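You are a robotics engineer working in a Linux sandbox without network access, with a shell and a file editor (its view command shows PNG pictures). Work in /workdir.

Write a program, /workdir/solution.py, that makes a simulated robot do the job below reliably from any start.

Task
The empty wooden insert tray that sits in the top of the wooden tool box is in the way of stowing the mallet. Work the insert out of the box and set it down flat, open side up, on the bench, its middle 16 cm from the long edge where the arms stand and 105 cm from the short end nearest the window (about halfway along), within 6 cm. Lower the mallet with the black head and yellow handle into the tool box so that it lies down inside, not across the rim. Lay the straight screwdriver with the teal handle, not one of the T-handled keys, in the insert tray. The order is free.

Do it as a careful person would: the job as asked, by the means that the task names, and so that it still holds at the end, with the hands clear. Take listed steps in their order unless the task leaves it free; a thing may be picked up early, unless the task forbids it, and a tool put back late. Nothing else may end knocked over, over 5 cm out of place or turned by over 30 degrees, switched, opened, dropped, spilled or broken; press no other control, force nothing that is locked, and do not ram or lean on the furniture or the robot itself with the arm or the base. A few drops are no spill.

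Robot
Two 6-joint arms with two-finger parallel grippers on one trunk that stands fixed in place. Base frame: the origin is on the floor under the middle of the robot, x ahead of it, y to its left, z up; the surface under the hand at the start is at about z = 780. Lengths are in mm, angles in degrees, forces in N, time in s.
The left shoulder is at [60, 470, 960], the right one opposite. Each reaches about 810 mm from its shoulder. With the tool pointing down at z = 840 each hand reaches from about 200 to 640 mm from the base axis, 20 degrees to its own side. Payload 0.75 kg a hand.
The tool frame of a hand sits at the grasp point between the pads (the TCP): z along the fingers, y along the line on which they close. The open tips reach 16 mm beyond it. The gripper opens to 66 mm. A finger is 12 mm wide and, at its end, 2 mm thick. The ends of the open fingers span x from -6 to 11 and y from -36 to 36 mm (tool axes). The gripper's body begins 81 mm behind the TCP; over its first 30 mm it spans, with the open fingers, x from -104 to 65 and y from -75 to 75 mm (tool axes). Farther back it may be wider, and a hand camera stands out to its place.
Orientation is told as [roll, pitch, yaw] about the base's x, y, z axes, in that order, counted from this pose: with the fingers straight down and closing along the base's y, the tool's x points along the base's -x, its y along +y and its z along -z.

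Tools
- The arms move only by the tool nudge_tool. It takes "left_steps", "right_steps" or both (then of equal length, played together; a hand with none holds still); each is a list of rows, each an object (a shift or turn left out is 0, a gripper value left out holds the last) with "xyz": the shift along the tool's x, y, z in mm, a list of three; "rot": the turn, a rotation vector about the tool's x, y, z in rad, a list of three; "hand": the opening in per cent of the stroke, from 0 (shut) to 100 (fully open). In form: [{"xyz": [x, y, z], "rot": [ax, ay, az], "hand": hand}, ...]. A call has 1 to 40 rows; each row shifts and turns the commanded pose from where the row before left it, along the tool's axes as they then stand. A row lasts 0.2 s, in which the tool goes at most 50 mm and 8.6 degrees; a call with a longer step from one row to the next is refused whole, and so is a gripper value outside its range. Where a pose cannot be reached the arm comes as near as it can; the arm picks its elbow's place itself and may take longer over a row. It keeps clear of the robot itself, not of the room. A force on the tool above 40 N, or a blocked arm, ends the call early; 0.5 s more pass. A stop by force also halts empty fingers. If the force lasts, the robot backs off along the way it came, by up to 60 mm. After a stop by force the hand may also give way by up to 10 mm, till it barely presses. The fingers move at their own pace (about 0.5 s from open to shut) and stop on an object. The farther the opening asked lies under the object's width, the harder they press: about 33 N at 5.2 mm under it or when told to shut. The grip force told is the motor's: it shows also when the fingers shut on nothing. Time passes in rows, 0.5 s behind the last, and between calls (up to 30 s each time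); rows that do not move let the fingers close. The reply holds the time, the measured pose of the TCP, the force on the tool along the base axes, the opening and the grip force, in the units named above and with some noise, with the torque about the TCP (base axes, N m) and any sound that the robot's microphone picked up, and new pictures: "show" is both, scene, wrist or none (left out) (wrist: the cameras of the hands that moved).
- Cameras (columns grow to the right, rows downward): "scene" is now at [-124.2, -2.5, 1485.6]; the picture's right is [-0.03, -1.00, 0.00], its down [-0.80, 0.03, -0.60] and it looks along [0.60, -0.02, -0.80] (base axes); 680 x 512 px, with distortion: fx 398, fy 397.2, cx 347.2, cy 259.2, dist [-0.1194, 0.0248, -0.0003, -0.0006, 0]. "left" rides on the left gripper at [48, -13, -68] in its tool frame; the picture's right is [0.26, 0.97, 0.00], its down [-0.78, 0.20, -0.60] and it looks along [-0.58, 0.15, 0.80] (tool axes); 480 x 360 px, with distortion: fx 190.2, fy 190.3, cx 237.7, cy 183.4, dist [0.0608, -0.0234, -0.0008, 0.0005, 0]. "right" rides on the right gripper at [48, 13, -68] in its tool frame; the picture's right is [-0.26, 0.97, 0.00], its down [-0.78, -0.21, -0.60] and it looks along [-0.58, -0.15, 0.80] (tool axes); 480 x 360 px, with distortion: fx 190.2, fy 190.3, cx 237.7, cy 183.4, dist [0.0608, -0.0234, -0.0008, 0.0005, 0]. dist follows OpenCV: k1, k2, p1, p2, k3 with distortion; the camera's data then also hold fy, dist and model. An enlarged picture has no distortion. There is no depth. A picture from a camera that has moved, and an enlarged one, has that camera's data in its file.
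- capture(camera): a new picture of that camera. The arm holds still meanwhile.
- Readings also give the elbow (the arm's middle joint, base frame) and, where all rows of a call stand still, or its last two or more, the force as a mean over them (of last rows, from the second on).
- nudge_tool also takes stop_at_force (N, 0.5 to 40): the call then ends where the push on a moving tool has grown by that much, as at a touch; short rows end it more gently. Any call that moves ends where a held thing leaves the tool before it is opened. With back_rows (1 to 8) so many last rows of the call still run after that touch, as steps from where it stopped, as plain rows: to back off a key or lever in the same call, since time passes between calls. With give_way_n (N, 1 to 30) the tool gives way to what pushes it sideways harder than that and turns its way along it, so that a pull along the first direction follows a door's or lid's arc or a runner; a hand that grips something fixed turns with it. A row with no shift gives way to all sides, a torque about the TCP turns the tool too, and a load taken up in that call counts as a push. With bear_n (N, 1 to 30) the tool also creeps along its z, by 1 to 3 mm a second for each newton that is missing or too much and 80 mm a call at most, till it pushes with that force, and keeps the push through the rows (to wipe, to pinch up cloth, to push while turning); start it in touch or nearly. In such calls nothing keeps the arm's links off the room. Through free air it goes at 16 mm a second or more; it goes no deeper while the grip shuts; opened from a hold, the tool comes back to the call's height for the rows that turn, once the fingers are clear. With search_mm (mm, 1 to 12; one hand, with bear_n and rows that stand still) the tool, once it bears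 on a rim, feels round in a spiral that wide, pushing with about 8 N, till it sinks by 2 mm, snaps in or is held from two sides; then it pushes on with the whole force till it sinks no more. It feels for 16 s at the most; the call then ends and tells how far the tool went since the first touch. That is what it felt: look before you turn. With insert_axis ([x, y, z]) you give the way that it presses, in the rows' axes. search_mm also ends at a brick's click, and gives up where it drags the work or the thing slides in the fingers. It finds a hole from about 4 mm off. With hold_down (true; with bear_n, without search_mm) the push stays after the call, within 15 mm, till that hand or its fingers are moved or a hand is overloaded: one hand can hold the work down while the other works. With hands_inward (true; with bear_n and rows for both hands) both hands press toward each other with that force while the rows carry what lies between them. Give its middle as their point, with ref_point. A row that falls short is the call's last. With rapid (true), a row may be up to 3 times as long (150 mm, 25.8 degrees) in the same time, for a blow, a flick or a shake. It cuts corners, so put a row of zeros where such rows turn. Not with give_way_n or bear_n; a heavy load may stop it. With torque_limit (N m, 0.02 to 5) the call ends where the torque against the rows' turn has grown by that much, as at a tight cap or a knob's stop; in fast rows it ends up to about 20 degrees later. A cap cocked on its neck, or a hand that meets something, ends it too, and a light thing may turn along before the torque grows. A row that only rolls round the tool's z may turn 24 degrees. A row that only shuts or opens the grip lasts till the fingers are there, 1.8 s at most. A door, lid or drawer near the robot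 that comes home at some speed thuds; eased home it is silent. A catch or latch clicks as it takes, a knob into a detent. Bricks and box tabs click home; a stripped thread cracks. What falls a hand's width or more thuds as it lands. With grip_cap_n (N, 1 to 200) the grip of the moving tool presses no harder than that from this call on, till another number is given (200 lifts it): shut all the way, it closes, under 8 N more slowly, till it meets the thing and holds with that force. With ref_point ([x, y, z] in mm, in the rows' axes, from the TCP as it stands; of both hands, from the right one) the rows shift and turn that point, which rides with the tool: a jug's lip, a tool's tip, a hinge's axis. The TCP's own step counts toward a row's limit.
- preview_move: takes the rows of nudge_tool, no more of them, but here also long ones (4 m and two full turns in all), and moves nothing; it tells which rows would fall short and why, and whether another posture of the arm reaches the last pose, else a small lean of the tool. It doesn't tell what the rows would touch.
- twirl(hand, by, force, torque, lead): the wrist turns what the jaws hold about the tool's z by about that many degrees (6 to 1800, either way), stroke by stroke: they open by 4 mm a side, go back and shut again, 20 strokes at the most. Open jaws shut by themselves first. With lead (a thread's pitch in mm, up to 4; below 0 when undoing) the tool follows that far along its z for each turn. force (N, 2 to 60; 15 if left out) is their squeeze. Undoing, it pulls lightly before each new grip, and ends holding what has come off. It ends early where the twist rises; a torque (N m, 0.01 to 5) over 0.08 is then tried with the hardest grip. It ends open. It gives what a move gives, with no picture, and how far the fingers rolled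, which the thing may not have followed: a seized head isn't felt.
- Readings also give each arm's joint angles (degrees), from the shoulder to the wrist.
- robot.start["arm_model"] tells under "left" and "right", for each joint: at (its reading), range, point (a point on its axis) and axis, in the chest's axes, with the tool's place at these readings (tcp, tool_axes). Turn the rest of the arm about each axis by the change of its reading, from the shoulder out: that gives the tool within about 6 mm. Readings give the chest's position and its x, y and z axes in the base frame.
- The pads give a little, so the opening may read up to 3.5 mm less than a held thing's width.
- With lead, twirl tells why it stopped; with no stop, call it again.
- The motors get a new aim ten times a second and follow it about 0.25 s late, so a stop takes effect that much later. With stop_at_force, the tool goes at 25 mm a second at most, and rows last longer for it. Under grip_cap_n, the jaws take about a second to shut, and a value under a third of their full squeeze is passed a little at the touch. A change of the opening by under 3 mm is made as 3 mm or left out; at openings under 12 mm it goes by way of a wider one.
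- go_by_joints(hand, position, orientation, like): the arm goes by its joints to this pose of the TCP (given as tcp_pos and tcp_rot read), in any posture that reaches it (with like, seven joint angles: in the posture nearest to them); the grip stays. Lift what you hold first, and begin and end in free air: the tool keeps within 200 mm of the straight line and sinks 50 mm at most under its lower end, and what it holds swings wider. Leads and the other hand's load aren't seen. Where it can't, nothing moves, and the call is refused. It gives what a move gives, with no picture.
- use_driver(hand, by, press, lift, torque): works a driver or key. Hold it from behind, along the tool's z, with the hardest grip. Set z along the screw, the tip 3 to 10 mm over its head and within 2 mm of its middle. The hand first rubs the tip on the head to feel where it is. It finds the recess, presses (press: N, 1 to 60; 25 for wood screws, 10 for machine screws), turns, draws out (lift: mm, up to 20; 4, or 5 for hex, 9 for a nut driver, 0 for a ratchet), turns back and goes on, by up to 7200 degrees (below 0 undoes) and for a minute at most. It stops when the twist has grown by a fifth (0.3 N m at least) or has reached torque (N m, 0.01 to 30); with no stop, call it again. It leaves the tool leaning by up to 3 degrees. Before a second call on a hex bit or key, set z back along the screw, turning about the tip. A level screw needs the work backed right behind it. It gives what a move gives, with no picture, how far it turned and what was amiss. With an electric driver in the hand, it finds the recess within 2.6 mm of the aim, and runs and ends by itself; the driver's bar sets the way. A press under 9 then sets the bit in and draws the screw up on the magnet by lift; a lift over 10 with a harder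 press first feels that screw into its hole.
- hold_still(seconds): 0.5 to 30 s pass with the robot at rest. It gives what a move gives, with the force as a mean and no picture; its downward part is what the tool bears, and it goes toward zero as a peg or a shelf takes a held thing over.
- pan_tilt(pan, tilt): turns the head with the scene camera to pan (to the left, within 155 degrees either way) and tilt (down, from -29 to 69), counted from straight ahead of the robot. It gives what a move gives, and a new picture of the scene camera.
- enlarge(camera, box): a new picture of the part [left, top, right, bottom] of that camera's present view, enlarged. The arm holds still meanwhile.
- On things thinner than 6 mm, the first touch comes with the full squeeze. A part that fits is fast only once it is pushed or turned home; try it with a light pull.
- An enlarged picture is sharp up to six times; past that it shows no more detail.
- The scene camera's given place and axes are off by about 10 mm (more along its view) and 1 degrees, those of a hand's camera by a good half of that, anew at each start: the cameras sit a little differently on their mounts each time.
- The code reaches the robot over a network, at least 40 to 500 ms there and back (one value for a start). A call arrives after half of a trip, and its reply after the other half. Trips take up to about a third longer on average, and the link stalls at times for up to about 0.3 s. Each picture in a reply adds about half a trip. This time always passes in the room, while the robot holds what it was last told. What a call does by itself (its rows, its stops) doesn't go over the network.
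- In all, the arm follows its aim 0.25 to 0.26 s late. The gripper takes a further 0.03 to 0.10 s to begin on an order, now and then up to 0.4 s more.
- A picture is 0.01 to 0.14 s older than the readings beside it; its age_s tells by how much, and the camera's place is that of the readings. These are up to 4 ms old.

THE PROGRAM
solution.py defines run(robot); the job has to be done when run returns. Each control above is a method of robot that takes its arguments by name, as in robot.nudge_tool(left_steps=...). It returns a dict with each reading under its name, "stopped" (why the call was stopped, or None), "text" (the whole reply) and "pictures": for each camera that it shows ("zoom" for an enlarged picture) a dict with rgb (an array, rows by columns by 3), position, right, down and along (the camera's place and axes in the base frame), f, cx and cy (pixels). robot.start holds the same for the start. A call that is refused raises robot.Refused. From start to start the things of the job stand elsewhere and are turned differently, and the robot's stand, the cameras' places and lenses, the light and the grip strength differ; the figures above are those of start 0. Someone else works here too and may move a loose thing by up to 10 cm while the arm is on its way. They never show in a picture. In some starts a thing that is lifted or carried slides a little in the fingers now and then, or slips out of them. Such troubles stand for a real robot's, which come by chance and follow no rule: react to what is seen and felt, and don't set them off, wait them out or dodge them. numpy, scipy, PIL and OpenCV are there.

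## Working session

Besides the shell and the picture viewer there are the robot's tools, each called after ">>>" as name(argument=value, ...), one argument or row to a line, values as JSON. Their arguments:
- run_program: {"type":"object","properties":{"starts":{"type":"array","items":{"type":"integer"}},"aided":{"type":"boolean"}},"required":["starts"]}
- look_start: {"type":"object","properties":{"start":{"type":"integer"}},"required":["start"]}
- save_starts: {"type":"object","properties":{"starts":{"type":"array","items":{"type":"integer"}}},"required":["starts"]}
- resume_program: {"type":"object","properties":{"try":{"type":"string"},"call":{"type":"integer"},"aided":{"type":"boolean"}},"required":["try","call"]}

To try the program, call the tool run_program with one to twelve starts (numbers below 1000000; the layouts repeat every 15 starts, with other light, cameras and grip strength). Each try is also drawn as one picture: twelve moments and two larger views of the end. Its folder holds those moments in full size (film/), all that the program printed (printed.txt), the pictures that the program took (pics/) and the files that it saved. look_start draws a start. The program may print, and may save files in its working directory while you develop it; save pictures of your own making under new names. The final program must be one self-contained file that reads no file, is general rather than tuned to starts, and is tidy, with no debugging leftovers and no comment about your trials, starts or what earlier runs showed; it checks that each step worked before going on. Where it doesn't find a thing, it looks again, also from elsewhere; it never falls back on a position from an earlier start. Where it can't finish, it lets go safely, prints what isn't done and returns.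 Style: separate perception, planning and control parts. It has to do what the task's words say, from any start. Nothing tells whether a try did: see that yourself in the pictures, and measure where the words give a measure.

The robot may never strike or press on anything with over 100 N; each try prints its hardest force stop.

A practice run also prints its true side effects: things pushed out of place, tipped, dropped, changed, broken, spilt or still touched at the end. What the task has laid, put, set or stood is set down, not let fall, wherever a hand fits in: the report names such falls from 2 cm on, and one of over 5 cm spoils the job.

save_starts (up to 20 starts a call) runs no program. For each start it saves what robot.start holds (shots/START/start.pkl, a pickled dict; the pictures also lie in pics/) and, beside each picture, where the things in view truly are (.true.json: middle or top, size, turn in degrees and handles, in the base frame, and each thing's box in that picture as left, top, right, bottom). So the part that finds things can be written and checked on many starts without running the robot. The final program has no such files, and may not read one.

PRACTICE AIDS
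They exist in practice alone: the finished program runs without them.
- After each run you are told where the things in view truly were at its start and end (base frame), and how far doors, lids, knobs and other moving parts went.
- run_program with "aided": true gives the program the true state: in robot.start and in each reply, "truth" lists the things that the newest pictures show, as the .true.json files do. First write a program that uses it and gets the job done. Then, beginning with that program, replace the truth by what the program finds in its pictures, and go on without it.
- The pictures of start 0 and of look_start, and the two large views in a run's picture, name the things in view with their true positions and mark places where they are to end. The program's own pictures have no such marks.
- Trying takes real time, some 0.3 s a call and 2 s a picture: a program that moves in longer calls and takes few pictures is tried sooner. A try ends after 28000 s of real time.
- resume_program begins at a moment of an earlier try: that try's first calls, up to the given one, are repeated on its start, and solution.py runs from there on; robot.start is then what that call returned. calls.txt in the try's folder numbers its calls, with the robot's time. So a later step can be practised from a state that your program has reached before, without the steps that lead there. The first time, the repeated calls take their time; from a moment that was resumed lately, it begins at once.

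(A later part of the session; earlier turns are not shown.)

```bash
cd /workdir && cat src/00_head.py src/20_things.py src/50_kinematics.py src/70_control.py
```

```text
"""Clears the insert tray out of the tool box, stows the mallet in the box and lays the screwdriver in the tray.

The file goes from models of the things and the robot over perception, planning and control to the job itself.
Lengths are in mm and angles in degrees; poses are in the base frame unless told otherwise.
"""

import contextlib
import copy
import itertools
from collections.abc import Callable
from dataclasses import dataclass, replace
from functools import cache, cached_property

import cv2
import numpy as np
from scipy.sparse.csgraph import dijkstra
from scipy.spatial.transform import Rotation


# ----------------------------------------------------------------------------
# What the things look like (mm, each in its own frame)
# ----------------------------------------------------------------------------

# Bench: origin at the corner of its top from which the task measures, x across it, y along it.
BENCH_Z = 780.0
BENCH_SIZE, BENCH_SLAB = (1200.0, 2100.0), 42.0
BENCH_BLOCKS = [Block((0, 0, -BENCH_SLAB), (*BENCH_SIZE, 0))]
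BENCH_BLOCK = Block((-2000, -2000, BENCH_Z - 100), (2000, 2000, BENCH_Z))  # all of its level, in the base frame
BENCH_SIDES = [((x, 0, z), (x, BENCH_SIZE[1], z)) for x, z in ((0, 0), (0, -BENCH_SLAB), (BENCH_SIZE[0], 0))]
BENCH_ENDS = [((0, y, 0), (BENCH_SIZE[0], y, 0)) for y in (0, BENCH_SIZE[1])]
GOAL_FROM_EDGE, GOAL_FROM_END, GOAL_TOLERANCE = 160.0, 1050.0, 60.0

BOX_HALF, BOX_HEIGHT, BOX_WALL, BOX_FLOOR = (125.0, 200.0), 178.0, 11.0, 10.0
BOX_INNER = (BOX_HALF[0] - BOX_WALL, BOX_HALF[1] - BOX_WALL)
LEDGE_TOP, LEDGE_SIZE = 148.0, 10.0
BOX_BLOCKS = open_case(*BOX_HALF, BOX_HEIGHT, BOX_WALL, BOX_FLOOR) + [
    Block((s * BOX_INNER[0], -BOX_INNER[1], LEDGE_TOP - LEDGE_SIZE), (s * (BOX_INNER[0] - LEDGE_SIZE), BOX_INNER[1], LEDGE_TOP))
    for s in (-1, 1)]
BOX_INSIDE_EDGES = outline(*BOX_INNER, BOX_FLOOR) + [
    ((s * x, -BOX_INNER[1], z), (s * x, BOX_INNER[1], z)) for s in (-1, 1)
    for x, z in ((BOX_INNER[0], LEDGE_TOP), (BOX_INNER[0] - LEDGE_SIZE, LEDGE_TOP - LEDGE_SIZE))]
BOX_EDGES = (outline(*BOX_HALF, BOX_HEIGHT) + outline(*BOX_INNER, BOX_HEIGHT) + outline(*BOX_HALF, 0.0)
             + uprights(*BOX_HALF, 0.0, BOX_HEIGHT) + BOX_INSIDE_EDGES)

TRAY_HALF, TRAY_HEIGHT, TRAY_WALL = (112.0, 98.0), 28.0, 6.0
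TRAY_INNER = (TRAY_HALF[0] - TRAY_WALL, TRAY_HALF[1] - TRAY_WALL)
TRAY_BLOCKS = open_case(*TRAY_HALF, TRAY_HEIGHT, TRAY_WALL, TRAY_WALL)
TRAY_CORNERS = np.reshape(uprights(*TRAY_HALF, 0.0, TRAY_HEIGHT), (-1, 3))
TRAY_EDGES = (outline(*TRAY_HALF, TRAY_HEIGHT) + outline(*TRAY_INNER, TRAY_HEIGHT)
              + outline(*TRAY_INNER, TRAY_WALL) + outline(*TRAY_HALF, 0.0) + uprights(*TRAY_HALF, 0.0, TRAY_HEIGHT))

# Mallet: origin in the middle of the head, x along the handle. Handle parts are (from, to, radius).
HEAD_RADIUS, HEAD_HALF = 29.0, 50.0
SHAFT, GRIP, CAP = (29.0, 184.0, 11.5), (184.0, 265.0, 15.5), (265.0, 290.0, 13.5)
MALLET_DROOP, SHAFT_OVAL = 3.0, 0.88
HEAD_PROFILE = [(-HEAD_HALF, 24), (-47, 27), (-31, 28.1), (-15, 28.8), (0, HEAD_RADIUS)]
MALLET_PARTS = [Turned(HEAD_PROFILE + [(-x, r) for x, r in HEAD_PROFILE[-2::-1]], Pose(R=turn(UP, 90)))] + [
    Turned(profile, oval=SHAFT_OVAL) for profile in (
        [(28, SHAFT[2]), (169, SHAFT[2])], [(169, 12.3), (SHAFT[1], 12.3)], [(GRIP[0], GRIP[2]), (GRIP[1], GRIP[2])],
        [(CAP[0], CAP[2]), (CAP[1] - 6, CAP[2]), (CAP[1], 8.5)])]
MALLET_BLOCKS = [Block((-HEAD_RADIUS, -HEAD_HALF, -12), (HEAD_RADIUS, HEAD_HALF, 12), Pose(R=turn([0, 1, 0], a)))
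                 for a in (0, 45, 90, 135)] + [Block((a, -r, -r), (b, r, r)) for a, b, r in (SHAFT, GRIP, CAP)]

# Screwdriver: origin in the middle of the handle, x toward the tip.
HANDLE, BLADE = (-36.0, 36.0, 9.0), (36.0, 120.0, 2.1)
DRIVER_PARTS = [Turned([(HANDLE[0], 6.5), (-32, 8.8), (32, 8.8), (HANDLE[1], 6.5)]), Turned([(x, BLADE[2]) for x in BLADE[:2]])]
DRIVER_BLOCKS = [Block((a, -r, -r), (b, r, r)) for a, b, r in (HANDLE, BLADE)]


def lying_mallet(x, y, yaw, floor=BENCH_Z):
    return Pose((x, y, floor + HEAD_RADIUS), turn(UP, yaw) @ turn([0, 1, 0], MALLET_DROOP))


def lying_driver(x, y, yaw, floor=BENCH_Z):
    return Pose.flat(x, y, floor + HANDLE[2], yaw)


SHAPES = {"box": BOX_BLOCKS, "tray": TRAY_BLOCKS, "mallet": MALLET_BLOCKS, "screwdriver": DRIVER_BLOCKS}
TOOL_ENDS = {"mallet": [(0, -HEAD_HALF, 0), (0, HEAD_HALF, 0), (-HEAD_RADIUS, 0, 0), (CAP[1], 0, 0)],
             "screwdriver": [(HANDLE[0], 0, 0), (BLADE[1], 0, 0)]}


class Scene:
    """Where the things are, as far as known, and which of them have left a hand without being set down in their place."""

    def __init__(self):
        self.poses, self.fallen = {}, set()
        self.bench = None

    def contents(self, name):
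        """The things that go along when that one is moved."""
        if name == "box":
            return [other for other, pose in self.poses.items() if other != name and self.holds(name, pose.p)]
        return ["screwdriver"] if name == "tray" and self.lies_in("screwdriver", name) else []

    def move(self, name, pose):
        for other in self.contents(name):
            self.poses[other] = pose @ self.poses[name].inverse() @ self.poses[other]
        self.poses[name] = pose

    def others(self, name):
        """The poses of all but that thing and what would be carried in it."""
        carried = [name] + (self.contents(name) if name == "tray" else [])
        return {other: pose for other, pose in self.poses.items() if other not in carried}

    def blocks(self, left_out=None):
        return [block for name, pose in self.others(left_out).items() for block in placed(SHAPES[name], pose)]

    def holds(self, case, points, slack=0.0):
        """Whether all the points lie over the inside of the box or the tray."""
        inner = np.array(BOX_INNER if case == "box" else TRAY_INNER)
        return case in self.poses and bool((np.abs(self.poses[case].local(points)[..., :2]) < inner + slack).all())

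    def floor_under(self, point):
        """The height of the topmost floor at a place."""
        if self.holds("tray", point):
            return self.poses["tray"].p[2] + TRAY_WALL
        return BENCH_Z + BOX_FLOOR * self.holds("box", point)

    def lies_in(self, name, case):
        """Whether a tool lies wholly inside the box or the tray, below its rim."""
        if name not in self.poses or case not in self.poses:
            return False
        ends = self.poses[name].apply(TOOL_ENDS[name])
        heights = self.poses[case].local(ends)[:, 2]
        rim, slack = (BOX_HEIGHT - HEAD_RADIUS, 35.0) if case == "box" else (TRAY_HEIGHT, 4.0)
        return self.holds(case, ends, slack) and 0 < heights.min() and heights.max() < rim

    @property
    def tray_at_box(self):
        return "tray" in self.poses and self.holds("box", self.poses["tray"].p, BOX_WALL)

    @property
    def tray_seated(self):
        return self.tray_at_box and self.poses["tray"].tilt < 3 and abs(self.poses["tray"].p[2] - BENCH_Z - LEDGE_TOP) < 10

    @property
    def tray_goal(self):
        return self.bench.apply((GOAL_FROM_EDGE, GOAL_FROM_END, 0.0))


# ----------------------------------------------------------------------------
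# Planning: reach, clearance and routes
# ----------------------------------------------------------------------------

AMPLE_REACH, LIFTING_REACH = 75.0, 125.0  # reach to spare, in general and for lifting the mallet


class Track:
    """Tool poses at short steps along straight legs through the given poses."""

    def __init__(self, poses, mm=20.0, degrees=8.0):
        points, turns = [poses[0].p[None]], [poses[0].R[None]]
        for a, b in zip(poses, poses[1:]):
            spin = Rotation.from_matrix(a.R.T @ b.R).as_rotvec()
            count = int(np.ceil(max(np.linalg.norm(b.p - a.p) / mm, np.degrees(np.linalg.norm(spin)) / degrees, 1e-6)))
            shares = np.arange(1, count + 1)[:, None] / count
            points.append(a.p + shares * (b.p - a.p))
            turns.append(a.R @ Rotation.from_rotvec(shares * spin).as_matrix())
        self.p, self.R = np.concatenate(points), np.concatenate(turns)

    def poses(self):
        return [Pose(p, R) for p, R in zip(self.p, self.R)]

    def carry(self, points):
        return points @ self.R.transpose(0, 2, 1) + self.p[:, None]


class Room:
    """Tells how much room an arm has along a track: 1 is ample, 0 is touching or out of reach.

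    Walls are kept clear of by everything. Fingers and load may touch the close blocks, and the rest
    of the arm may come nearer to these than to walls.
    """

    AMPLE_GAP, AMPLE_TRAVEL = 25.0, 10.0
    PALM = skin(PALM_BLOCKS, 22)
    FOREARM_SHARES = np.linspace(0, 1, 11)[:, None]
    FOREARM_RADII = np.array([40, 40, 40, 40, 38, 26, 26, 26, 50, 55, 55])

    def __init__(self, model, walls, close=(), opening=STROKE, load=None, ample_reach=AMPLE_REACH):
        self.model, self.walls, self.close, self.ample_reach = model, list(walls), list(close), ample_reach
        self.soft = skin(finger_blocks(opening), 25)
        if load is not None:
            self.soft = np.concatenate([self.soft, load])

    def reach(self, track):
        _, _, spare, travel = self.model.posture(track)
        return np.minimum(spare / self.ample_reach, travel / self.AMPLE_TRAVEL)

    def gap(self, track):
        elbows, wrists, _, _ = self.model.posture(track)
        forearm = wrists[:, None] + self.FOREARM_SHARES * (elbows - wrists)[:, None]
        palm = track.carry(self.PALM)
        hand = np.concatenate([palm, track.carry(self.soft)], axis=1)
        return np.min([self.nearest(self.walls, hand), 2 * self.nearest(self.close, palm),
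                       self.nearest(self.walls + self.close, forearm, self.FOREARM_RADII)], axis=0)

    @staticmethod
    def nearest(blocks, points, radii=0.0):
        gap = np.full(len(points), 100.0)
        middle = points.mean(axis=1)
        extent = np.linalg.norm(points - middle[:, None], axis=2).max(axis=1) + np.max(radii)
        for block in blocks:
            near = block.distance(middle) - extent < np.minimum(gap, 50)
            if near.any():
                gap[near] = np.minimum(gap[near], (block.distance(points[near]) - radii).min(axis=1))
        return gap

    def ease(self, poses, wanted=-np.inf):
        """The least room on the way through the poses; an upper bound of it once it falls below wanted."""
        track = Track(poses)
        reach = min(1.0, self.reach(track).min())
        return reach if reach <= max(wanted, 0) else reach * min(1.0, self.gap(track).min() / self.AMPLE_GAP)


def leaning_tool(position, yaw, pitch=0.0, roll=0.0):
    """A tool pose with its x toward yaw; pitch leans the wrist that way, roll leans it sideways."""
    return Pose(position, turn(UP, yaw + 180) @ turn([1, 0, 0], roll) @ turn([0, 1, 0], -pitch) @ TOOL_DOWN)


def backed(tool, distance):
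    return tool.shifted(-distance * tool.R[:, 2])


class Router:
    """Finds poses from start to goal between which an arm keeps a clearance, or near either end what it has there."""

    MOST_TURN = 160.0  # on one leg, so that the sense of the turn is beyond doubt

    def __init__(self, room, start, goal, clearance):
        self.room, self.start, self.goal, self.clearance = room, start, goal, clearance
        self.ends = Track([start, goal], 1e4, 360.0)
        self.end_gaps, self.least_reach = room.gap(self.ends) - 3, min(0.4, room.reach(self.ends).min() - 0.05)

    @staticmethod
    def length(a, b):
        distance, angle = a.gap(b)
        return np.hypot(distance, 1.5 * angle) + 15

    def cost(self, a, b):
        """The length of a straight leg, weighted by its lack of room and height; infinite if it is barred."""
        track = Track([a, b], 30.0, 12.0)
        reach = self.room.reach(track)
        if reach.min() < self.least_reach or a.gap(b)[1] > self.MOST_TURN:
            return np.inf
        gap = self.room.gap(track)
        least_gap = (self.end_gaps + 0.2 * np.linalg.norm(track.p[:, None] - self.ends.p, axis=2)).min(axis=1)
        if (gap < np.minimum(least_gap, self.clearance)).any():
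            return np.inf
        unease = (np.maximum(0, 1 - gap / 45) ** 2 * 12 + np.maximum(0, 1 - reach) ** 2 * 4
                  + np.clip((BENCH_Z + 200 - track.p[:, 2]) / 200, 0, 1) * 3)
        return self.length(a, b) * (1 + unease.mean())

    def lowest(self):
        """The lowest way that goes straight up, across and straight down; None if all such are barred."""
        start, goal = self.start, self.goal
        middle = Pose((start.p + goal.p) / 2, start.toward(goal, 0.5).R)
        for top in max(start.p[2], goal.p[2]) + np.array([0, 5, 10, 20, 35, 50]):
            for half_turn in (middle.R, turn(UP, 180) @ middle.R):
                way = [start, *(Pose((*pose.p[:2], top), pose.R) for pose in (start, Pose(middle.p, half_turn), goal)), goal]
                if self.room.reach(Track(way)).min() > self.least_reach and all(
                        np.isfinite(self.cost(a, b)) for a, b in zip(way, way[1:])):
                    return way
        return None

    def stations(self, count):
        """Start, goal and roomy poses around them, turned about the vertical."""
        rng, start, goal = np.random.default_rng(1), self.start, self.goal
        nodes = [start, goal]
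        for _ in range(count * 12):
            base = nodes[rng.integers(2)]
            inward = (self.room.model.shoulder - base.p) * [1, 1, 0]
            if rng.random() < 0.4:
                position, spin = base.p + inward * rng.uniform(0, 0.3) + UP * rng.uniform(10, 200), rng.normal(0, 10)
            else:
                position = start.p + rng.random() * (goal.p - start.p) + inward * rng.uniform(0, 0.35) + rng.normal(0, 50, 3)
                position[2], spin = rng.uniform(BENCH_Z + 100, BENCH_Z + 340), rng.uniform(-180, 180)
            node = Pose(position, turn(UP, spin) @ base.R)
            if self.room.ease([node], 0.45) > 0.45:
                nodes.append(node)
                if len(nodes) == count:
                    break
        return nodes

    def roomiest(self, count):
        """The cheapest way over so many stations; None if there is none."""
        start, goal = self.start, self.goal
        if self.cost(start, goal) < (8.0 if start.gap(goal)[0] < 160 else 1.15) * self.length(start, goal):
            return [start, goal]
        nodes = self.stations(count)
        costs = np.array([[self.length(a, b) for b in nodes] for a in nodes])
        known = np.zeros(costs.shape, bool)
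        for _ in range(1500):
            total, before = dijkstra(costs, indices=0, return_predecessors=True)
            if not np.isfinite(total[1]):
                return None
            path = [1]
            while path[0] != 0:
                path.insert(0, before[path[0]])
            unknown = [(i, j) for i, j in zip(path, path[1:]) if not known[i, j]]
            if not unknown:
                return [nodes[i] for i in path]
            for i, j in unknown:
                costs[i, j] = costs[j, i] = self.cost(nodes[i], nodes[j])
                known[i, j] = known[j, i] = True
        return None


# ----------------------------------------------------------------------------
# Control
# ----------------------------------------------------------------------------

class Setback(Exception):
    """A step did not work out."""


class Link:
    """The robot, with the last reply that held readings."""

    def __init__(self, robot):
        self.robot, self.reply = robot, robot.start

    def call(self, control, **arguments):
        try:
            reply = getattr(self.robot, control)(**arguments)
        except self.robot.Refused as refusal:
            raise Setback(f"{control} was refused: {refusal}") from refusal
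        if "left_tcp_pos" in reply:
            self.reply = reply
        return reply


SHOULDER_PLAY, ELBOW_PLAY = 0.0018, 0.55  # degrees that friction holds back: per mm of reach, and in all
REVERSAL = 0.2


def against_friction(model, track, drive):
    """Aims that draw the tool along a track of read poses: shoulder and elbow lead by what their friction holds back.

    The drive tells, from -1 to 1, which way these two joints were last driven; the one at the end is returned too.
    """
    angles = model.joints(track.p, track.R)[0][:, 1:3]
    aims = []
    for pose, change in zip(track.poses(), np.diff(angles, axis=0, prepend=angles[:1])):
        drive = np.clip(drive + change / REVERSAL, -1, 1)
        reach = np.linalg.norm((pose.p - model.shoulder)[:2])
        aims.append(model.swung(pose, drive[0] * SHOULDER_PLAY * reach, drive[1] * ELBOW_PLAY))
    return aims, drive


class Arm:
    """Moves one arm to true tool poses. Its soft joints trail the aim, so the aim keeps the lead that it has."""

    MAX_ROWS = 40
    BRISK, CAREFUL, FEELING = (36.0, 8.0), (20.0, 6.0), (5.0, 1.5)
    TOUCH, BEARING, PROBE, MOST_LEAD, MOST_LAG = 12.0, 4.0, 8.0, 80.0, 25.0

    def __init__(self, link, model):
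        self.link, self.model, self.side = link, model, model.side
        self.aim, self.drive = self.read, np.zeros(2)

    @property
    def read(self):
        return read_pose(self.link.reply, self.side)

    @property
    def tool(self):
        return self.model.tool(self.link.reply)

    @property
    def opening(self):
        return self.model.opening(self.link.reply)

    def nudge(self, rows, **options):
        return self.link.call("nudge_tool", **{self.side + "_steps": rows}, **options)

    def pause(self, show):
        """Holds still for a moment; returns the readings and the pictures asked for."""
        return self.nudge([{}], show=show)

    def set_jaws(self, opening):
        self.nudge([{"hand": float(np.clip(100 * opening / STROKE, 0, 100))}, {}])

    def follow(self, aims, **options):
        """Leads the aim through poses a row apart; returns why the robot stopped on the way, or None."""
        for first in range(0, len(aims), self.MAX_ROWS):
            part = aims[first:first + self.MAX_ROWS]
            steps = [(a.inverse() @ b).six() for a, b in zip([self.aim] + part, part)]
            rows = [{"xyz": step[:3].tolist(), "rot": np.radians(step[3:]).tolist()} for step in steps]
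            stopped = self.nudge(rows, **options)["stopped"]
            if stopped:
                self.aim, self.drive = self.read, np.zeros(2)
                return stopped
            self.aim = part[-1]
        return None

    def steer(self, poses, pace, **options):
        """Moves the tool through the poses; returns why the robot stopped on the way, or None."""
        start = self.read
        track = Track([start] + [Pose(*self.model.as_read(pose.p, pose.R)) for pose in poses], *pace)
        aims, self.drive = against_friction(self.model, track, self.drive)
        lead = Pose(self.aim.p - aims[0].p, self.aim.R @ aims[0].R.T) if self.aim.gap(start)[0] < self.MOST_LEAD else Pose()
        aims = Track([self.aim] + [aim.led(lead) for aim in aims[1:]], 1.25 * pace[0], 1.05 * pace[1]).poses()
        stopped = self.follow(aims[1:], **options)
        if self.aim.gap(self.read)[1] > self.MOST_LAG:
            return self.follow(aims[-2::-1]) or "the wrist could not follow, so it went back"
        return stopped

    def move(self, poses, pace=CAREFUL, within=None):
        """Moves through free air and, if asked, corrects till the tool is within so many mm of the last pose."""
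        for _ in range(4):
            stopped = self.steer(poses, pace)
            if stopped:
                raise Setback(f"the {self.side} arm stopped: {stopped}")
            distance, angle = self.tool.gap(poses[-1])
            if distance < (within or 40.0) and angle < (within or 40.0) / 2:
                return
            poses = poses[-1:]
        if distance > 20:
            raise Setback(f"the {self.side} arm did not get where it should")

    def feel(self, target, beyond=0.0):
        """Goes straight to a pose, and on by beyond, till something bears; returns how far it stayed short.

        Friction in the joints can feel like a touch, so only what also stops short, unguarded steps counts.
        The push of these steps is taken back afterwards.
        """
        way, stalls, eased = unit(target.p - self.tool.p), 0, self.aim

        def short():
            return (target.p - self.tool.p) @ way

        for _ in range(10):
            before = short()
            if before < 3.0 or stalls == 2:
                break
            self.steer([self.tool.toward(target, min(1.0, self.PROBE / before))], self.FEELING)
            stalls = stalls + 1 if before - short() < 2.0 else 0
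            if not stalls:
                self.steer([target.shifted(beyond * way)], self.FEELING, stop_at_force=self.TOUCH)
                eased = self.aim
        shortfall = short()
        if stalls:
            self.follow(Track([self.aim, eased], *self.CAREFUL).poses()[1:])
        return shortfall

    def touch_down(self):
        """Creeps straight down till the tool bears lightly on what is just below it."""
        before = self.read
        self.nudge([{}] * 6, bear_n=self.BEARING, insert_axis=(self.aim.R.T @ -UP).tolist())
        self.aim = self.aim.shifted(self.read.p - before.p)
```

```bash
cd /workdir && cat src/32_cases.py src/36_observer.py
```

```text
# ----------------------------------------------------------------------------
# Perception: the bench, the box and the tray
# ----------------------------------------------------------------------------

BOX, TRAY = Joinery(BOX_EDGES, 40, BOX_BLOCKS), Joinery(TRAY_EDGES, 30, TRAY_BLOCKS)
BENCH = Joinery(BENCH_SIDES + BENCH_ENDS, 50, BENCH_BLOCKS)
INSIDE_PIECES = edge_pieces(BOX_INSIDE_EDGES, 25)
WORK_MIDDLE, WORK_RADIUS = np.array([450.0, 0.0]), 620.0


def find_rectangles(views, z, half, blocks, middle, radius, yaws, step, count):
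    """The likeliest places (x, y, yaw) of a level rectangle whose middle is within radius of the given one."""
    n = int((radius + np.hypot(*half)) / step) + 2
    ticks = np.arange(-n, n + 1) * step
    points = np.dstack([*np.meshgrid(middle[0] + ticks, middle[1] + ticks), np.full((len(ticks),) * 2, z)])
    tensor, cover = np.zeros(points.shape, np.float32), np.zeros(points.shape[:2], np.float32)
    for view in views:
        q = view.pose.local(points)
        uv = view.pixels(q)
        seen = cv2.erode(view.within(view.sight(blocks), q, uv).astype(np.float32), np.ones((3, 3), np.uint8))
        flat = view.sample(view.shade, uv)
        gx, gy = (cv2.Sobel(flat, cv2.CV_32F, *order, scale=0.125) for order in ((1, 0), (0, 1)))
        tensor += np.dstack([(gx * gx).mean(-1), (gx * gy).mean(-1), (gy * gy).mean(-1)]) * seen[..., None]
        cover += seen
    tensor /= np.maximum(cover, 1)[..., None]
    hx, hy = (int(round(h / step)) for h in half)
    found = []
    for yaw in yaws:
        c, s = np.cos(np.radians(yaw)), np.sin(np.radians(yaw))
        across_x, across_y = (tensor @ np.float32(w) for w in ((c * c, 2 * c * s, s * s), (s * s, -2 * c * s, c * c)))
        lean = (across_x - across_y) / (across_x + across_y + 0.04 ** 2)
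        lean = cv2.warpAffine(lean, cv2.getRotationMatrix2D((n, n), float(yaw), 1), lean.shape)
        ends = cv2.dilate(cv2.boxFilter(lean, -1, (1, 2 * hy + 1), normalize=False), np.ones((1, 3), np.uint8))
        sides = cv2.dilate(cv2.boxFilter(-lean, -1, (2 * hx + 1, 1), normalize=False), np.ones((3, 1), np.uint8))
        score = sum(np.roll(ends, k * hx, 1) + np.roll(sides, k * hy, 0) for k in (-1, 1))
        score[np.hypot(*np.meshgrid(ticks, ticks)) > radius] = -np.inf
        for _ in range(count):
            row, column = np.unravel_index(score.argmax(), score.shape)
            found.append((score[row, column], *(middle + turn(UP, yaw)[:2, :2] @ ticks[[column, row]]), yaw))
            score[max(row - 2, 0):row + 3, max(column - 2, 0):column + 3] = -np.inf
    best = []
    for _, x, y, yaw in sorted(found, reverse=True):
        if all(np.hypot(x - u, y - v) > 2.5 * step or abs(wrap(yaw - w, 180)) > 6 for u, v, w in best):
            best.append((x, y, yaw))
    return best[:count]


def edge_clarity(views, edges, pose, others):
    """From 0 to 1, how clearly some edges show, and how much of them."""
    shown = [(view, pose.apply(visible_pieces(view, edge_pieces(edges, 50), pose, others))) for view in views]
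    found = [edge_support(view, pieces) for view, pieces in shown if len(pieces)]
    return sum(map(np.sum, found)) / (sum(map(len, found)) + 8)


def find_bench(views, box, others):
    """The bench's frame, given that its near edge runs between the robot's stand and the box."""
    half = np.array(BENCH_SIZE) / 2
    middle = np.array([half[0] + box.p[0] - BOX_HALF[0], 0.0])
    fits = []
    for x, y, yaw in find_rectangles(views, BENCH_Z, half, others, middle, 600.0, np.arange(-8, 8.1, 1), 8.0, 12):
        corner = Pose.flat(x, y, BENCH_Z, yaw) @ Pose((*-half, 0))
        if corner.local((STAND_FRONT, 0, 0))[0] < 50 and corner.local(box.p)[0] > BOX_HALF[0] - 40:
            pose, _ = fit_shape(views, BENCH, others, corner, (10, 10, 0, 0, 0, 0.7))
            fits.append((pose, np.prod([edge_clarity(views, edges, pose, others) for edges in (BENCH_SIDES, BENCH_ENDS)]) ** 0.5))
    return best_fit(fits, 0.4)


def box_guesses(views):
    rim = np.array(BOX_HALF) - BOX_WALL / 2
    found = find_rectangles(views, BENCH_Z + BOX_HEIGHT, rim, [], WORK_MIDDLE, WORK_RADIUS, np.arange(-90, 90, 3), 6.0, 6)
    return [Pose.flat(x, y, BENCH_Z, yaw) for x, y, yaw in found]


def tray_guesses(views, others):
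    rim = np.array(TRAY_HALF) - TRAY_WALL / 2
    found = find_rectangles(views, BENCH_Z + TRAY_HEIGHT, rim, others, WORK_MIDDLE, WORK_RADIUS, np.arange(-90, 90, 4), 5.0, 8)
    return [Pose.flat(x, y, BENCH_Z, yaw) for x, y, yaw in found]


def seated_tray(box, along):
    return box @ Pose((0, along, LEDGE_TOP))


def find_seated_tray(views, box):
    """Slides the tray along the ledges to where it best explains what shows inside the box; None if it is empty."""
    travel = BOX_INNER[1] - TRAY_HALF[1]
    options = [seated_tray(box, along) for along in np.linspace(-travel, travel, 61)] + [None]
    ends = TRAY.pieces[np.abs(TRAY.pieces[:, 0, 1] - TRAY.pieces[:, -1, 1]) < 1]
    walls = placed(BOX_BLOCKS, box)

    def evidence(tray):
        blocks = walls + (placed(TRAY_BLOCKS, tray) if tray else [])
        total = 0.0
        for view, (pose, pieces) in itertools.product(views, [(box, INSIDE_PIECES)] + ([(tray, ends)] if tray else [])):
            seen = visible_pieces(view, pieces, pose, blocks)
            total += (edge_support(view, pose.apply(seen)) - 0.45).sum() if len(seen) else 0.0
        return total

    return max(options, key=evidence)


@cache
def fallen_trays(count=6000):
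    """Positions and turns, in the box's frame, in which the tray could come to rest on, in or against the box.

    Each is let down at a chance place and leant till it lies as low as it can there; some start below the ledges.
    """
    rng = np.random.default_rng(0)
    spread, start = rng.choice([0.1, 0.3, 1.0], count), rng.choice(3, count, p=[0.45, 0.35, 0.2])
    positions = np.c_[rng.normal(0, 40, count) * spread, rng.uniform(-310, 310, count), np.zeros(count)]
    spins = Rotation.from_rotvec(np.outer(rng.normal(0, 0.2, count) * spread, UP))
    leans = rng.uniform(-1, 1, (count, 3)) * np.array([[0, 0, 0], [1.7, 0, 0], [0, 0.9, 0]])[start]
    hull = np.concatenate([edge_pieces(outline(*TRAY_HALF, 0), 42).reshape(-1, 3), TRAY_CORNERS])
    tops = np.zeros((2, 500, 500))
    for index, block in sorted(enumerate(BOX_BLOCKS), key=lambda pair: pair[1].high[2]):
        (x0, y0, _), (x1, y1, z) = np.maximum([block.low, block.high], 0).astype(int)
        tops[:1 + (index < 5), x0:x1, y0:y1] = z

    def let_down(leans):
        turns = (Rotation.from_rotvec(leans) * spins).as_matrix()
        points = hull @ turns.transpose(0, 2, 1) + positions[:, None]
        x, y = np.minimum(np.abs(points[..., :2]), 499).astype(int).transpose(2, 0, 1)
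        return (tops[(start[:, None] == 2) * 1, x, y] - points[..., 2]).max(axis=1) + TRAY_HEIGHT / 3 * turns[:, 2, 2], turns

    lowest = let_down(leans)[0]
    for index, step in enumerate(np.geomspace(0.1, 0.01, 50)):
        trial = leans + np.outer(rng.normal(0, step, count), np.eye(3)[index % 2])
        heights = let_down(trial)[0]
        leans, lowest = np.where((heights < lowest)[:, None], trial, leans), np.minimum(heights, lowest)
    turns = let_down(leans)[1]
    return positions + np.outer(lowest - TRAY_HEIGHT / 3 * turns[:, 2, 2], UP), turns


def unexplained(view, box):
    """A mask of the pixels that do not lie on an edge of the empty box."""
    mask = np.ones(view.rgb.shape[:2], np.float32)
    lines = view.project(box.apply(visible_pieces(view, BOX.pieces, box, placed(BOX_BLOCKS, box))))
    return cv2.polylines(mask, list(lines.round().astype(np.int32)), False, 0.0, 3)


def fallen_tray_guesses(views, box, others, count=14):
    """Different poses of a fallen tray whose edges show best."""
    positions, turns = fallen_trays()
    positions, turns = box.apply(positions), box.R @ turns
    ends, scores = TRAY.pieces[::2, 2:5:2].reshape(-1, 3), 0.0
    for view in views:
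        gx, gy = (cv2.Sobel(view.shade, cv2.CV_32F, *order, scale=0.125) for order in ((1, 0), (0, 1)))
        tensor = np.dstack([(gx * gx).mean(-1), (gx * gy).mean(-1), (gy * gy).mean(-1)])
        mask = unexplained(view, box)
        tensor = cv2.GaussianBlur(tensor * mask[..., None], (0, 0), 3.5 * float(view.scale(box.p)))
        q = view.pose.local(ends @ turns.transpose(0, 2, 1) + positions[:, None])
        uv = view.pixels(q)
        (tx, ty), uv, q = unit(uv[:, 1::2] - uv[:, ::2] + 1e-6).transpose(2, 0, 1), uv[:, ::2], q[:, ::2]
        xx, xy, yy = view.sample(tensor, uv).transpose(2, 0, 1)
        lean = ((ty * ty - tx * tx) * (xx - yy) - 4 * tx * ty * xy) / (xx + yy + 0.025 ** 2)
        eyes = (view.pose.p - positions)[:, None] @ turns
        seen = first_entry([block.grown(-0.4) for block in TRAY_BLOCKS], eyes, ends[::2] - eyes) >= 1
        scores = scores + ((lean - 0.25) * seen * view.within(view.sight(others), q, uv)).sum(axis=1)
    guesses = []
    for index in np.argsort(-scores)[:400]:
        pose = Pose(positions[index], turns[index])
        if len(guesses) < count and all(pose.gap(other) @ np.array([1, 2]) > 28 for other in guesses):
            guesses.append(pose)
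    return guesses


def tray_evidence(views, tray, box, others):
    """How much speaks for the tray at a pose, by the edges that the box does not account for."""
    if min(block.distance(tray.apply(TRAY.pieces)).min() for block in placed(BOX_BLOCKS, box) + [BENCH_BLOCK]) < -4.5:
        return -np.inf
    shown = [(view, tray.apply(TRAY.shown(view, tray, others))) for view in views]
    return sum((edge_support(view, pieces) - GOOD_FIT) @ view.sample(unexplained(view, box), view.project(pieces)).mean(axis=1)
               for view, pieces in shown if len(pieces))


def find_fallen_tray(views, box, others, level_poses, known):
    """The best of some level poses and of all in which the tray may lie aslant, or None; known is its former pose, or None."""
    options = [(pose, tray_evidence(views, pose, box, others) + 3) for pose in level_poses]
    for guess in fallen_tray_guesses(views, box, others) + ([known] if known else []):
        pose, _ = fit_shape(views, TRAY, others, guess, (8, 6, 5, 3, 3, 2.5))
        options.append((pose, tray_evidence(views, pose, box, others) - 0.2 * sum(guess.gap(pose))))
    return best_fit(options, 4.0)


# ----------------------------------------------------------------------------
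# Perception: keeping the scene and the cameras' errors up to date
# ----------------------------------------------------------------------------

HEAD_ERROR = (10, 10, 20, 1, 1, 1)
MOUNT_ERROR = (4, 4, 4, 0.5, 0.5, 0.5)
HAND_ERROR, HAND_DRIFT = (8, 8, 8, 3, 3, 3), (3, 3, 3, 1.5, 1.5, 1.5)
LYING_DRIFT = (6, 6, 0, 0, 0, 2)
FAINT_PAINT, CLEAR_MALLET, SURE_MALLET, CLEAR_DRIVER = 0.22, 0.48, 0.65, 0.59
TELLING_SCALE = 0.55  # pixels per mm


class Observer:
    """Turns the robot's replies into views, and views into the poses of the things."""

    def __init__(self, models, scene):
        self.models, self.scene = models, scene
        self.head_error = Pose()

    def view(self, reply, camera):
        screens = list(STAND_BLOCKS)
        for side, model in self.models.items():
            screens += model.fingers(reply) + (model.links(reply) if side != camera else [])
        picture = reply["pictures"][camera]
        if camera == "scene":
            return View(picture, told_pose(picture) @ self.head_error, screens)
        return View(picture, self.models[camera].tool(reply) @ self.models[camera].camera, screens)

    def enlarged(self, view, picture):
        """The view of an enlarged part of a view of the head's camera."""
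        told = view.pose @ self.head_error.inverse()
        return View(picture, view.pose @ told.inverse() @ told_pose(picture), placed(view.screens, view.pose))

    def landmarks(self, view, held=()):
        """The edges of the box and the tray that show in a view."""
        blocks = self.scene.blocks() + list(held)
        return np.concatenate([visible_pieces(view, self.scene.poses[name].apply(pieces), Pose(), blocks)
                               for name, pieces in (("box", BOX.pieces), ("tray", TRAY.pieces)) if name in self.scene.poses])

    def calibrate_mount(self, side, replies):
        """Finds where a hand's camera sits by its pictures of the fingers."""
        model = self.models[side]
        measures = [(self.view(reply, side),
                     lambda x, p=edge_pieces(finger_edges(side, model.opening(reply)), 8): model.camera.led(Pose.small(x)).local(p))
                    for reply in replies]
        x, score, _ = fit_edges(measures, MOUNT_ERROR, 300)
        if score > GOOD_FIT:
            model.camera = model.camera.led(Pose.small(x))

    def calibrate_hand(self, side, reply, sigma=HAND_DRIFT, held=()):
        """Finds where a hand truly is by what its camera sees of the box and the tray; tells whether it could."""
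        model, view = self.models[side], self.view(reply, side)
        tool, pieces = model.tool(reply), self.landmarks(view, held)
        if len(pieces) < 12:
            return False
        x, score, _ = fit_edges([(view, lambda x: (tool @ Pose.small(x) @ model.camera).local(pieces))], sigma, 400)
        if score > GOOD_FIT:
            model.correct(reply, tool @ Pose.small(x))
        return score > GOOD_FIT

    def calibrate_head(self, reply, box_sigma):
        """Fits the error of the head's camera along with the box's pose; returns how well the edges fit."""
        view, box = self.view(reply, "scene"), self.scene.poses["box"]
        pieces = box.local(self.landmarks(view))
        if len(pieces) < 30:
            return 0.0

        def moved(x):
            return box @ Pose.flat(x[6], x[7], 0, x[8])

        x, score, _ = fit_edges([(view, lambda x: (view.pose @ Pose.small(x)).local(moved(x).apply(pieces)))],
                                (*HEAD_ERROR, *box_sigma), 400)
        self.head_error = self.head_error @ Pose.small(x)
        self.scene.move("box", moved(x))
        return score

    def calibrate(self, reply, start):
        """Finds the box in a reply's head picture, and by it the errors of that camera and of the hands."""
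        trials = []
        for guess in box_guesses([self.view(reply, "scene")]):
            self.head_error, self.scene.poses = Pose(), {"box": guess}
            trials.append((self.calibrate_head(reply, (15, 15, 2)), self.head_error, self.scene.poses))
        score, self.head_error, self.scene.poses = max(trials, key=lambda trial: trial[0])
        if score < 0.45:
            self.head_error, self.scene.poses = Pose(), {}
            return False
        self.locate_tray([self.view(reply, "scene")])
        self.calibrate_head(reply, (5, 5, 0.5))
        offsets = [self.models[side].tool(start).p - read_pose(start, side).p
                   for side in SIDES if self.calibrate_hand(side, start, HAND_ERROR)]
        if offsets:
            shift = np.sum(offsets, axis=0) / (len(offsets) + 0.2) * [1, 1, 0]
            self.scene.move("box", self.scene.poses["box"].shifted(-shift))
            self.calibrate_head(reply, (0.1, 0.1, 0.5))
            for model in self.models.values():
                model.offset = np.zeros(3)
                self.calibrate_hand(model.side, start, HAND_DRIFT)
        return True

    def locate(self, name, views, held=()):
        """Brings a thing's pose up to date; tells whether it was seen. Held blocks may hide parts of it."""
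        method = {"box": self.locate_box, "tray": self.locate_tray, "mallet": self.locate_mallet,
                  "screwdriver": self.locate_screwdriver}[name]
        return method(views, list(held))

    def locate_box(self, views, held=()):
        def fit(guess, sigma):
            self.scene.move("box", guess)
            return fit_shape(views, BOX, self.scene.blocks("box") + list(held), guess, sigma)

        known = self.scene.poses["box"]
        box = best_fit([fit(known, LYING_DRIFT)], 0.62) or best_fit(
            [fit(guess, (12, 12, 0, 0, 0, 2)) for guess in [known] + box_guesses(views)], 0.5)
        self.scene.move("box", box or known)
        return box is not None

    def locate_tray(self, views, held=()):
        box, others = self.scene.poses["box"], self.scene.blocks("tray") + list(held)
        known = self.scene.poses.get("tray")

        def fit(guesses, sigma=LYING_DRIFT, least=GOOD_FIT):
            return best_fit([fit_shape(views, TRAY, others, guess, sigma) for guess in guesses if guess], least)

        def level_poses():
            yield fit([known]) if known and known.tilt < 0.5 and not self.scene.tray_at_box else None
            yield fit([find_seated_tray(views, box)], (1, 3, 0, 0, 0, 0.4), 0.45)
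            yield fit([guess for guess in tray_guesses(views, others) if not self.scene.holds("box", guess.p, 90)])

        tray = None if "tray" in self.scene.fallen else next(filter(None, level_poses()), None)
        tray = tray or find_fallen_tray(views, box, others, list(filter(None, level_poses())), known)
        if tray:
            self.scene.poses["tray"] = tray
        return tray is not None

    def sights(self, name, views, held=()):
        blocks = [block.grown(1.5) for block in self.scene.blocks(name) + list(held)]
        return [(view, view.sight(blocks)) for view in views]

    def candidates(self, name, sights):
        """Different poses that a tool may have by its paint, each on the floor under it, the likeliest first."""
        finder, found = FINDERS[name], []
        rough = [self.scene.poses[name]] if name in self.scene.poses else []
        for floor in [BENCH_Z] + ([self.scene.poses["tray"].p[2] + TRAY_WALL] if self.scene.tray_seated else []):
            rough += [pose for pose, _ in finder.search(sights, floor)]
        fits = [finder.refit(sights, pose, self.scene.floor_under((pose @ finder.middle).p), 4.0) for pose in rough]
        for pose, score in sorted(fits, key=lambda fit: -fit[1]):
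            if score > FAINT_PAINT and all(sum(pose.gap(other)) > 25 for other in found):
                found.append(pose)
        return found

    def suspects(self, name, view):
        """The middles of the handles of what might be a tool in a view."""
        return [(pose @ FINDERS[name].middle).p for pose in self.candidates(name, self.sights(name, [view]))]

    def fit_mallet(self, views, held, sigma, pivot=None):
        """The mallet's pose, free by sigma about the pivot or else its middle; None if it doesn't show."""
        sights, others = self.sights("mallet", views, held), self.scene.blocks("mallet") + list(held)

        def confirm(guess):
            return MALLET_FINDER.confirm(sights, others, guess, sigma, Pose(pivot or (guess @ MALLET_FINDER.middle).p))

        known = [self.scene.poses["mallet"]] if "mallet" in self.scene.poses else []
        rough = best_fit([confirm(guess) for guess in known + self.candidates("mallet", sights)[:3]], 0.3)
        least = SURE_MALLET if self.scene.lies_in("mallet", "box") else CLEAR_MALLET
        return rough and best_fit([confirm(rough @ Pose((along, 0, 0))) for along in (0, -12, 12)], least)

    def locate_mallet(self, views, held=()):
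        mallet = self.fit_mallet(views, held, LYING_DRIFT)
        if mallet:
            self.scene.poses["mallet"] = mallet
        return mallet is not None

    def locate_by_hand(self, name, side, reply):
        """Finds a tool with a hand's camera alone. What keeps the mallet from lying flat on the bench is that hand's error."""
        view, tool = self.view(reply, side), self.models[side].tool(reply)
        if name != "mallet":
            return self.locate(name, [view])
        mallet = self.fit_mallet([view], (), HAND_ERROR, tuple(tool.p))
        if mallet and not self.scene.holds("box", mallet.p, BOX_WALL):
            level = lying_mallet(0, 0, mallet.yaw)
            motion = Pose(tool.p, level.R @ mallet.R.T) @ Pose(-tool.p)
            motion = motion.shifted(UP * (level.p[2] - motion.apply(mallet.p)[2]))
            distance, angle = tool.gap(motion @ tool)
            if distance > 25 or angle > 12:
                return False
            self.models[side].correct(reply, motion @ tool)
            mallet = motion @ mallet
        if mallet:
            self.scene.poses["mallet"] = mallet
        return mallet is not None

    def locate_screwdriver(self, views, held=()):
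        """Tells the screwdriver from the keys by its handle's outline, seen from near, and by the blade in line with it."""
        sights, others = self.sights("screwdriver", views, held), self.scene.blocks("screwdriver") + list(held)
        known = self.scene.poses.get("screwdriver")
        driver = best_fit([weigh_screwdriver(sights, others, handle, known) for handle in self.candidates("screwdriver", sights)
                           if max(view.scale(handle.p) for view in views) > TELLING_SCALE], CLEAR_DRIVER)
        if driver:
            self.scene.poses["screwdriver"] = driver
        return driver is not None

    def held_tray(self, views, tool, held):
        """Where the held tray is in the tool frame, starting from where it is thought to be."""
        fit = fit_shape(views, TRAY, self.scene.blocks("tray"), tool @ held, (6, 4, 6, 3, 4, 1.5), starts=300)
        return tool.inverse() @ (best_fit([fit], 0.45) or tool @ held)

    def held_tool(self, name, views, tool, held):
        """Where a held tool is in the tool frame, and the hand's true pose, by views from the head and from that hand.

        A tool can slide between the pads and swing about the line on which they close. The hand's camera
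        tells how it may lie; the head's camera decides between these, and shows the hand's error.
        """
        finder, others, before = FINDERS[name], self.scene.blocks(name), tool @ held
        pinch = Pose(before.apply(held.inverse().p * [1, 0, 0]), tool.R)
        sights, shaft = self.sights(name, views[:1]), Pose(tool.p, before.R)

        def surprise(start, end):
            distance, angle = pinch.gap(end @ start.inverse() @ pinch)
            return 0.006 * distance + 0.004 * angle

        fits = [fit_shape(views[1:], finder.shape, others, before, (2, 1, 2, 2, 1.5, 1.5), pinch)]
        for swing, slide in itertools.product(range(-30, 31, 10), (0, -12, 12)):
            guess = pinch @ Pose(R=turn([0, 1, 0], swing)) @ pinch.inverse() @ before @ Pose((slide, 0, 0))
            fits.append(fit_shape(views[1:], finder.shape, others, guess, (5, 0.7, 3, 2, 3, 1), pinch, 100))
        fits = [(pose, score - surprise(before, pose)) for pose, score in fits if score] + [(before, 0.45)]
        options = []
        for pose, score in fits[:1] + sorted(fits, key=lambda fit: -fit[1]):
            if len(options) < 4 and all(sum(pose.gap(option[1])) > 8 for option in options):
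                seen, clarity = finder.confirm(sights, others, pose, (5, 5, 5, 0, 2, 3), shaft)
                clarity = clarity - surprise(pose, seen)
                options.append((score + max(clarity, 0.3) + 0.1 * (not options), pose, seen if clarity > 0.5 else pose))
        _, pose, seen = max(options, key=lambda option: option[0])
        return tool.inverse() @ pose, seen @ pose.inverse() @ tool
```

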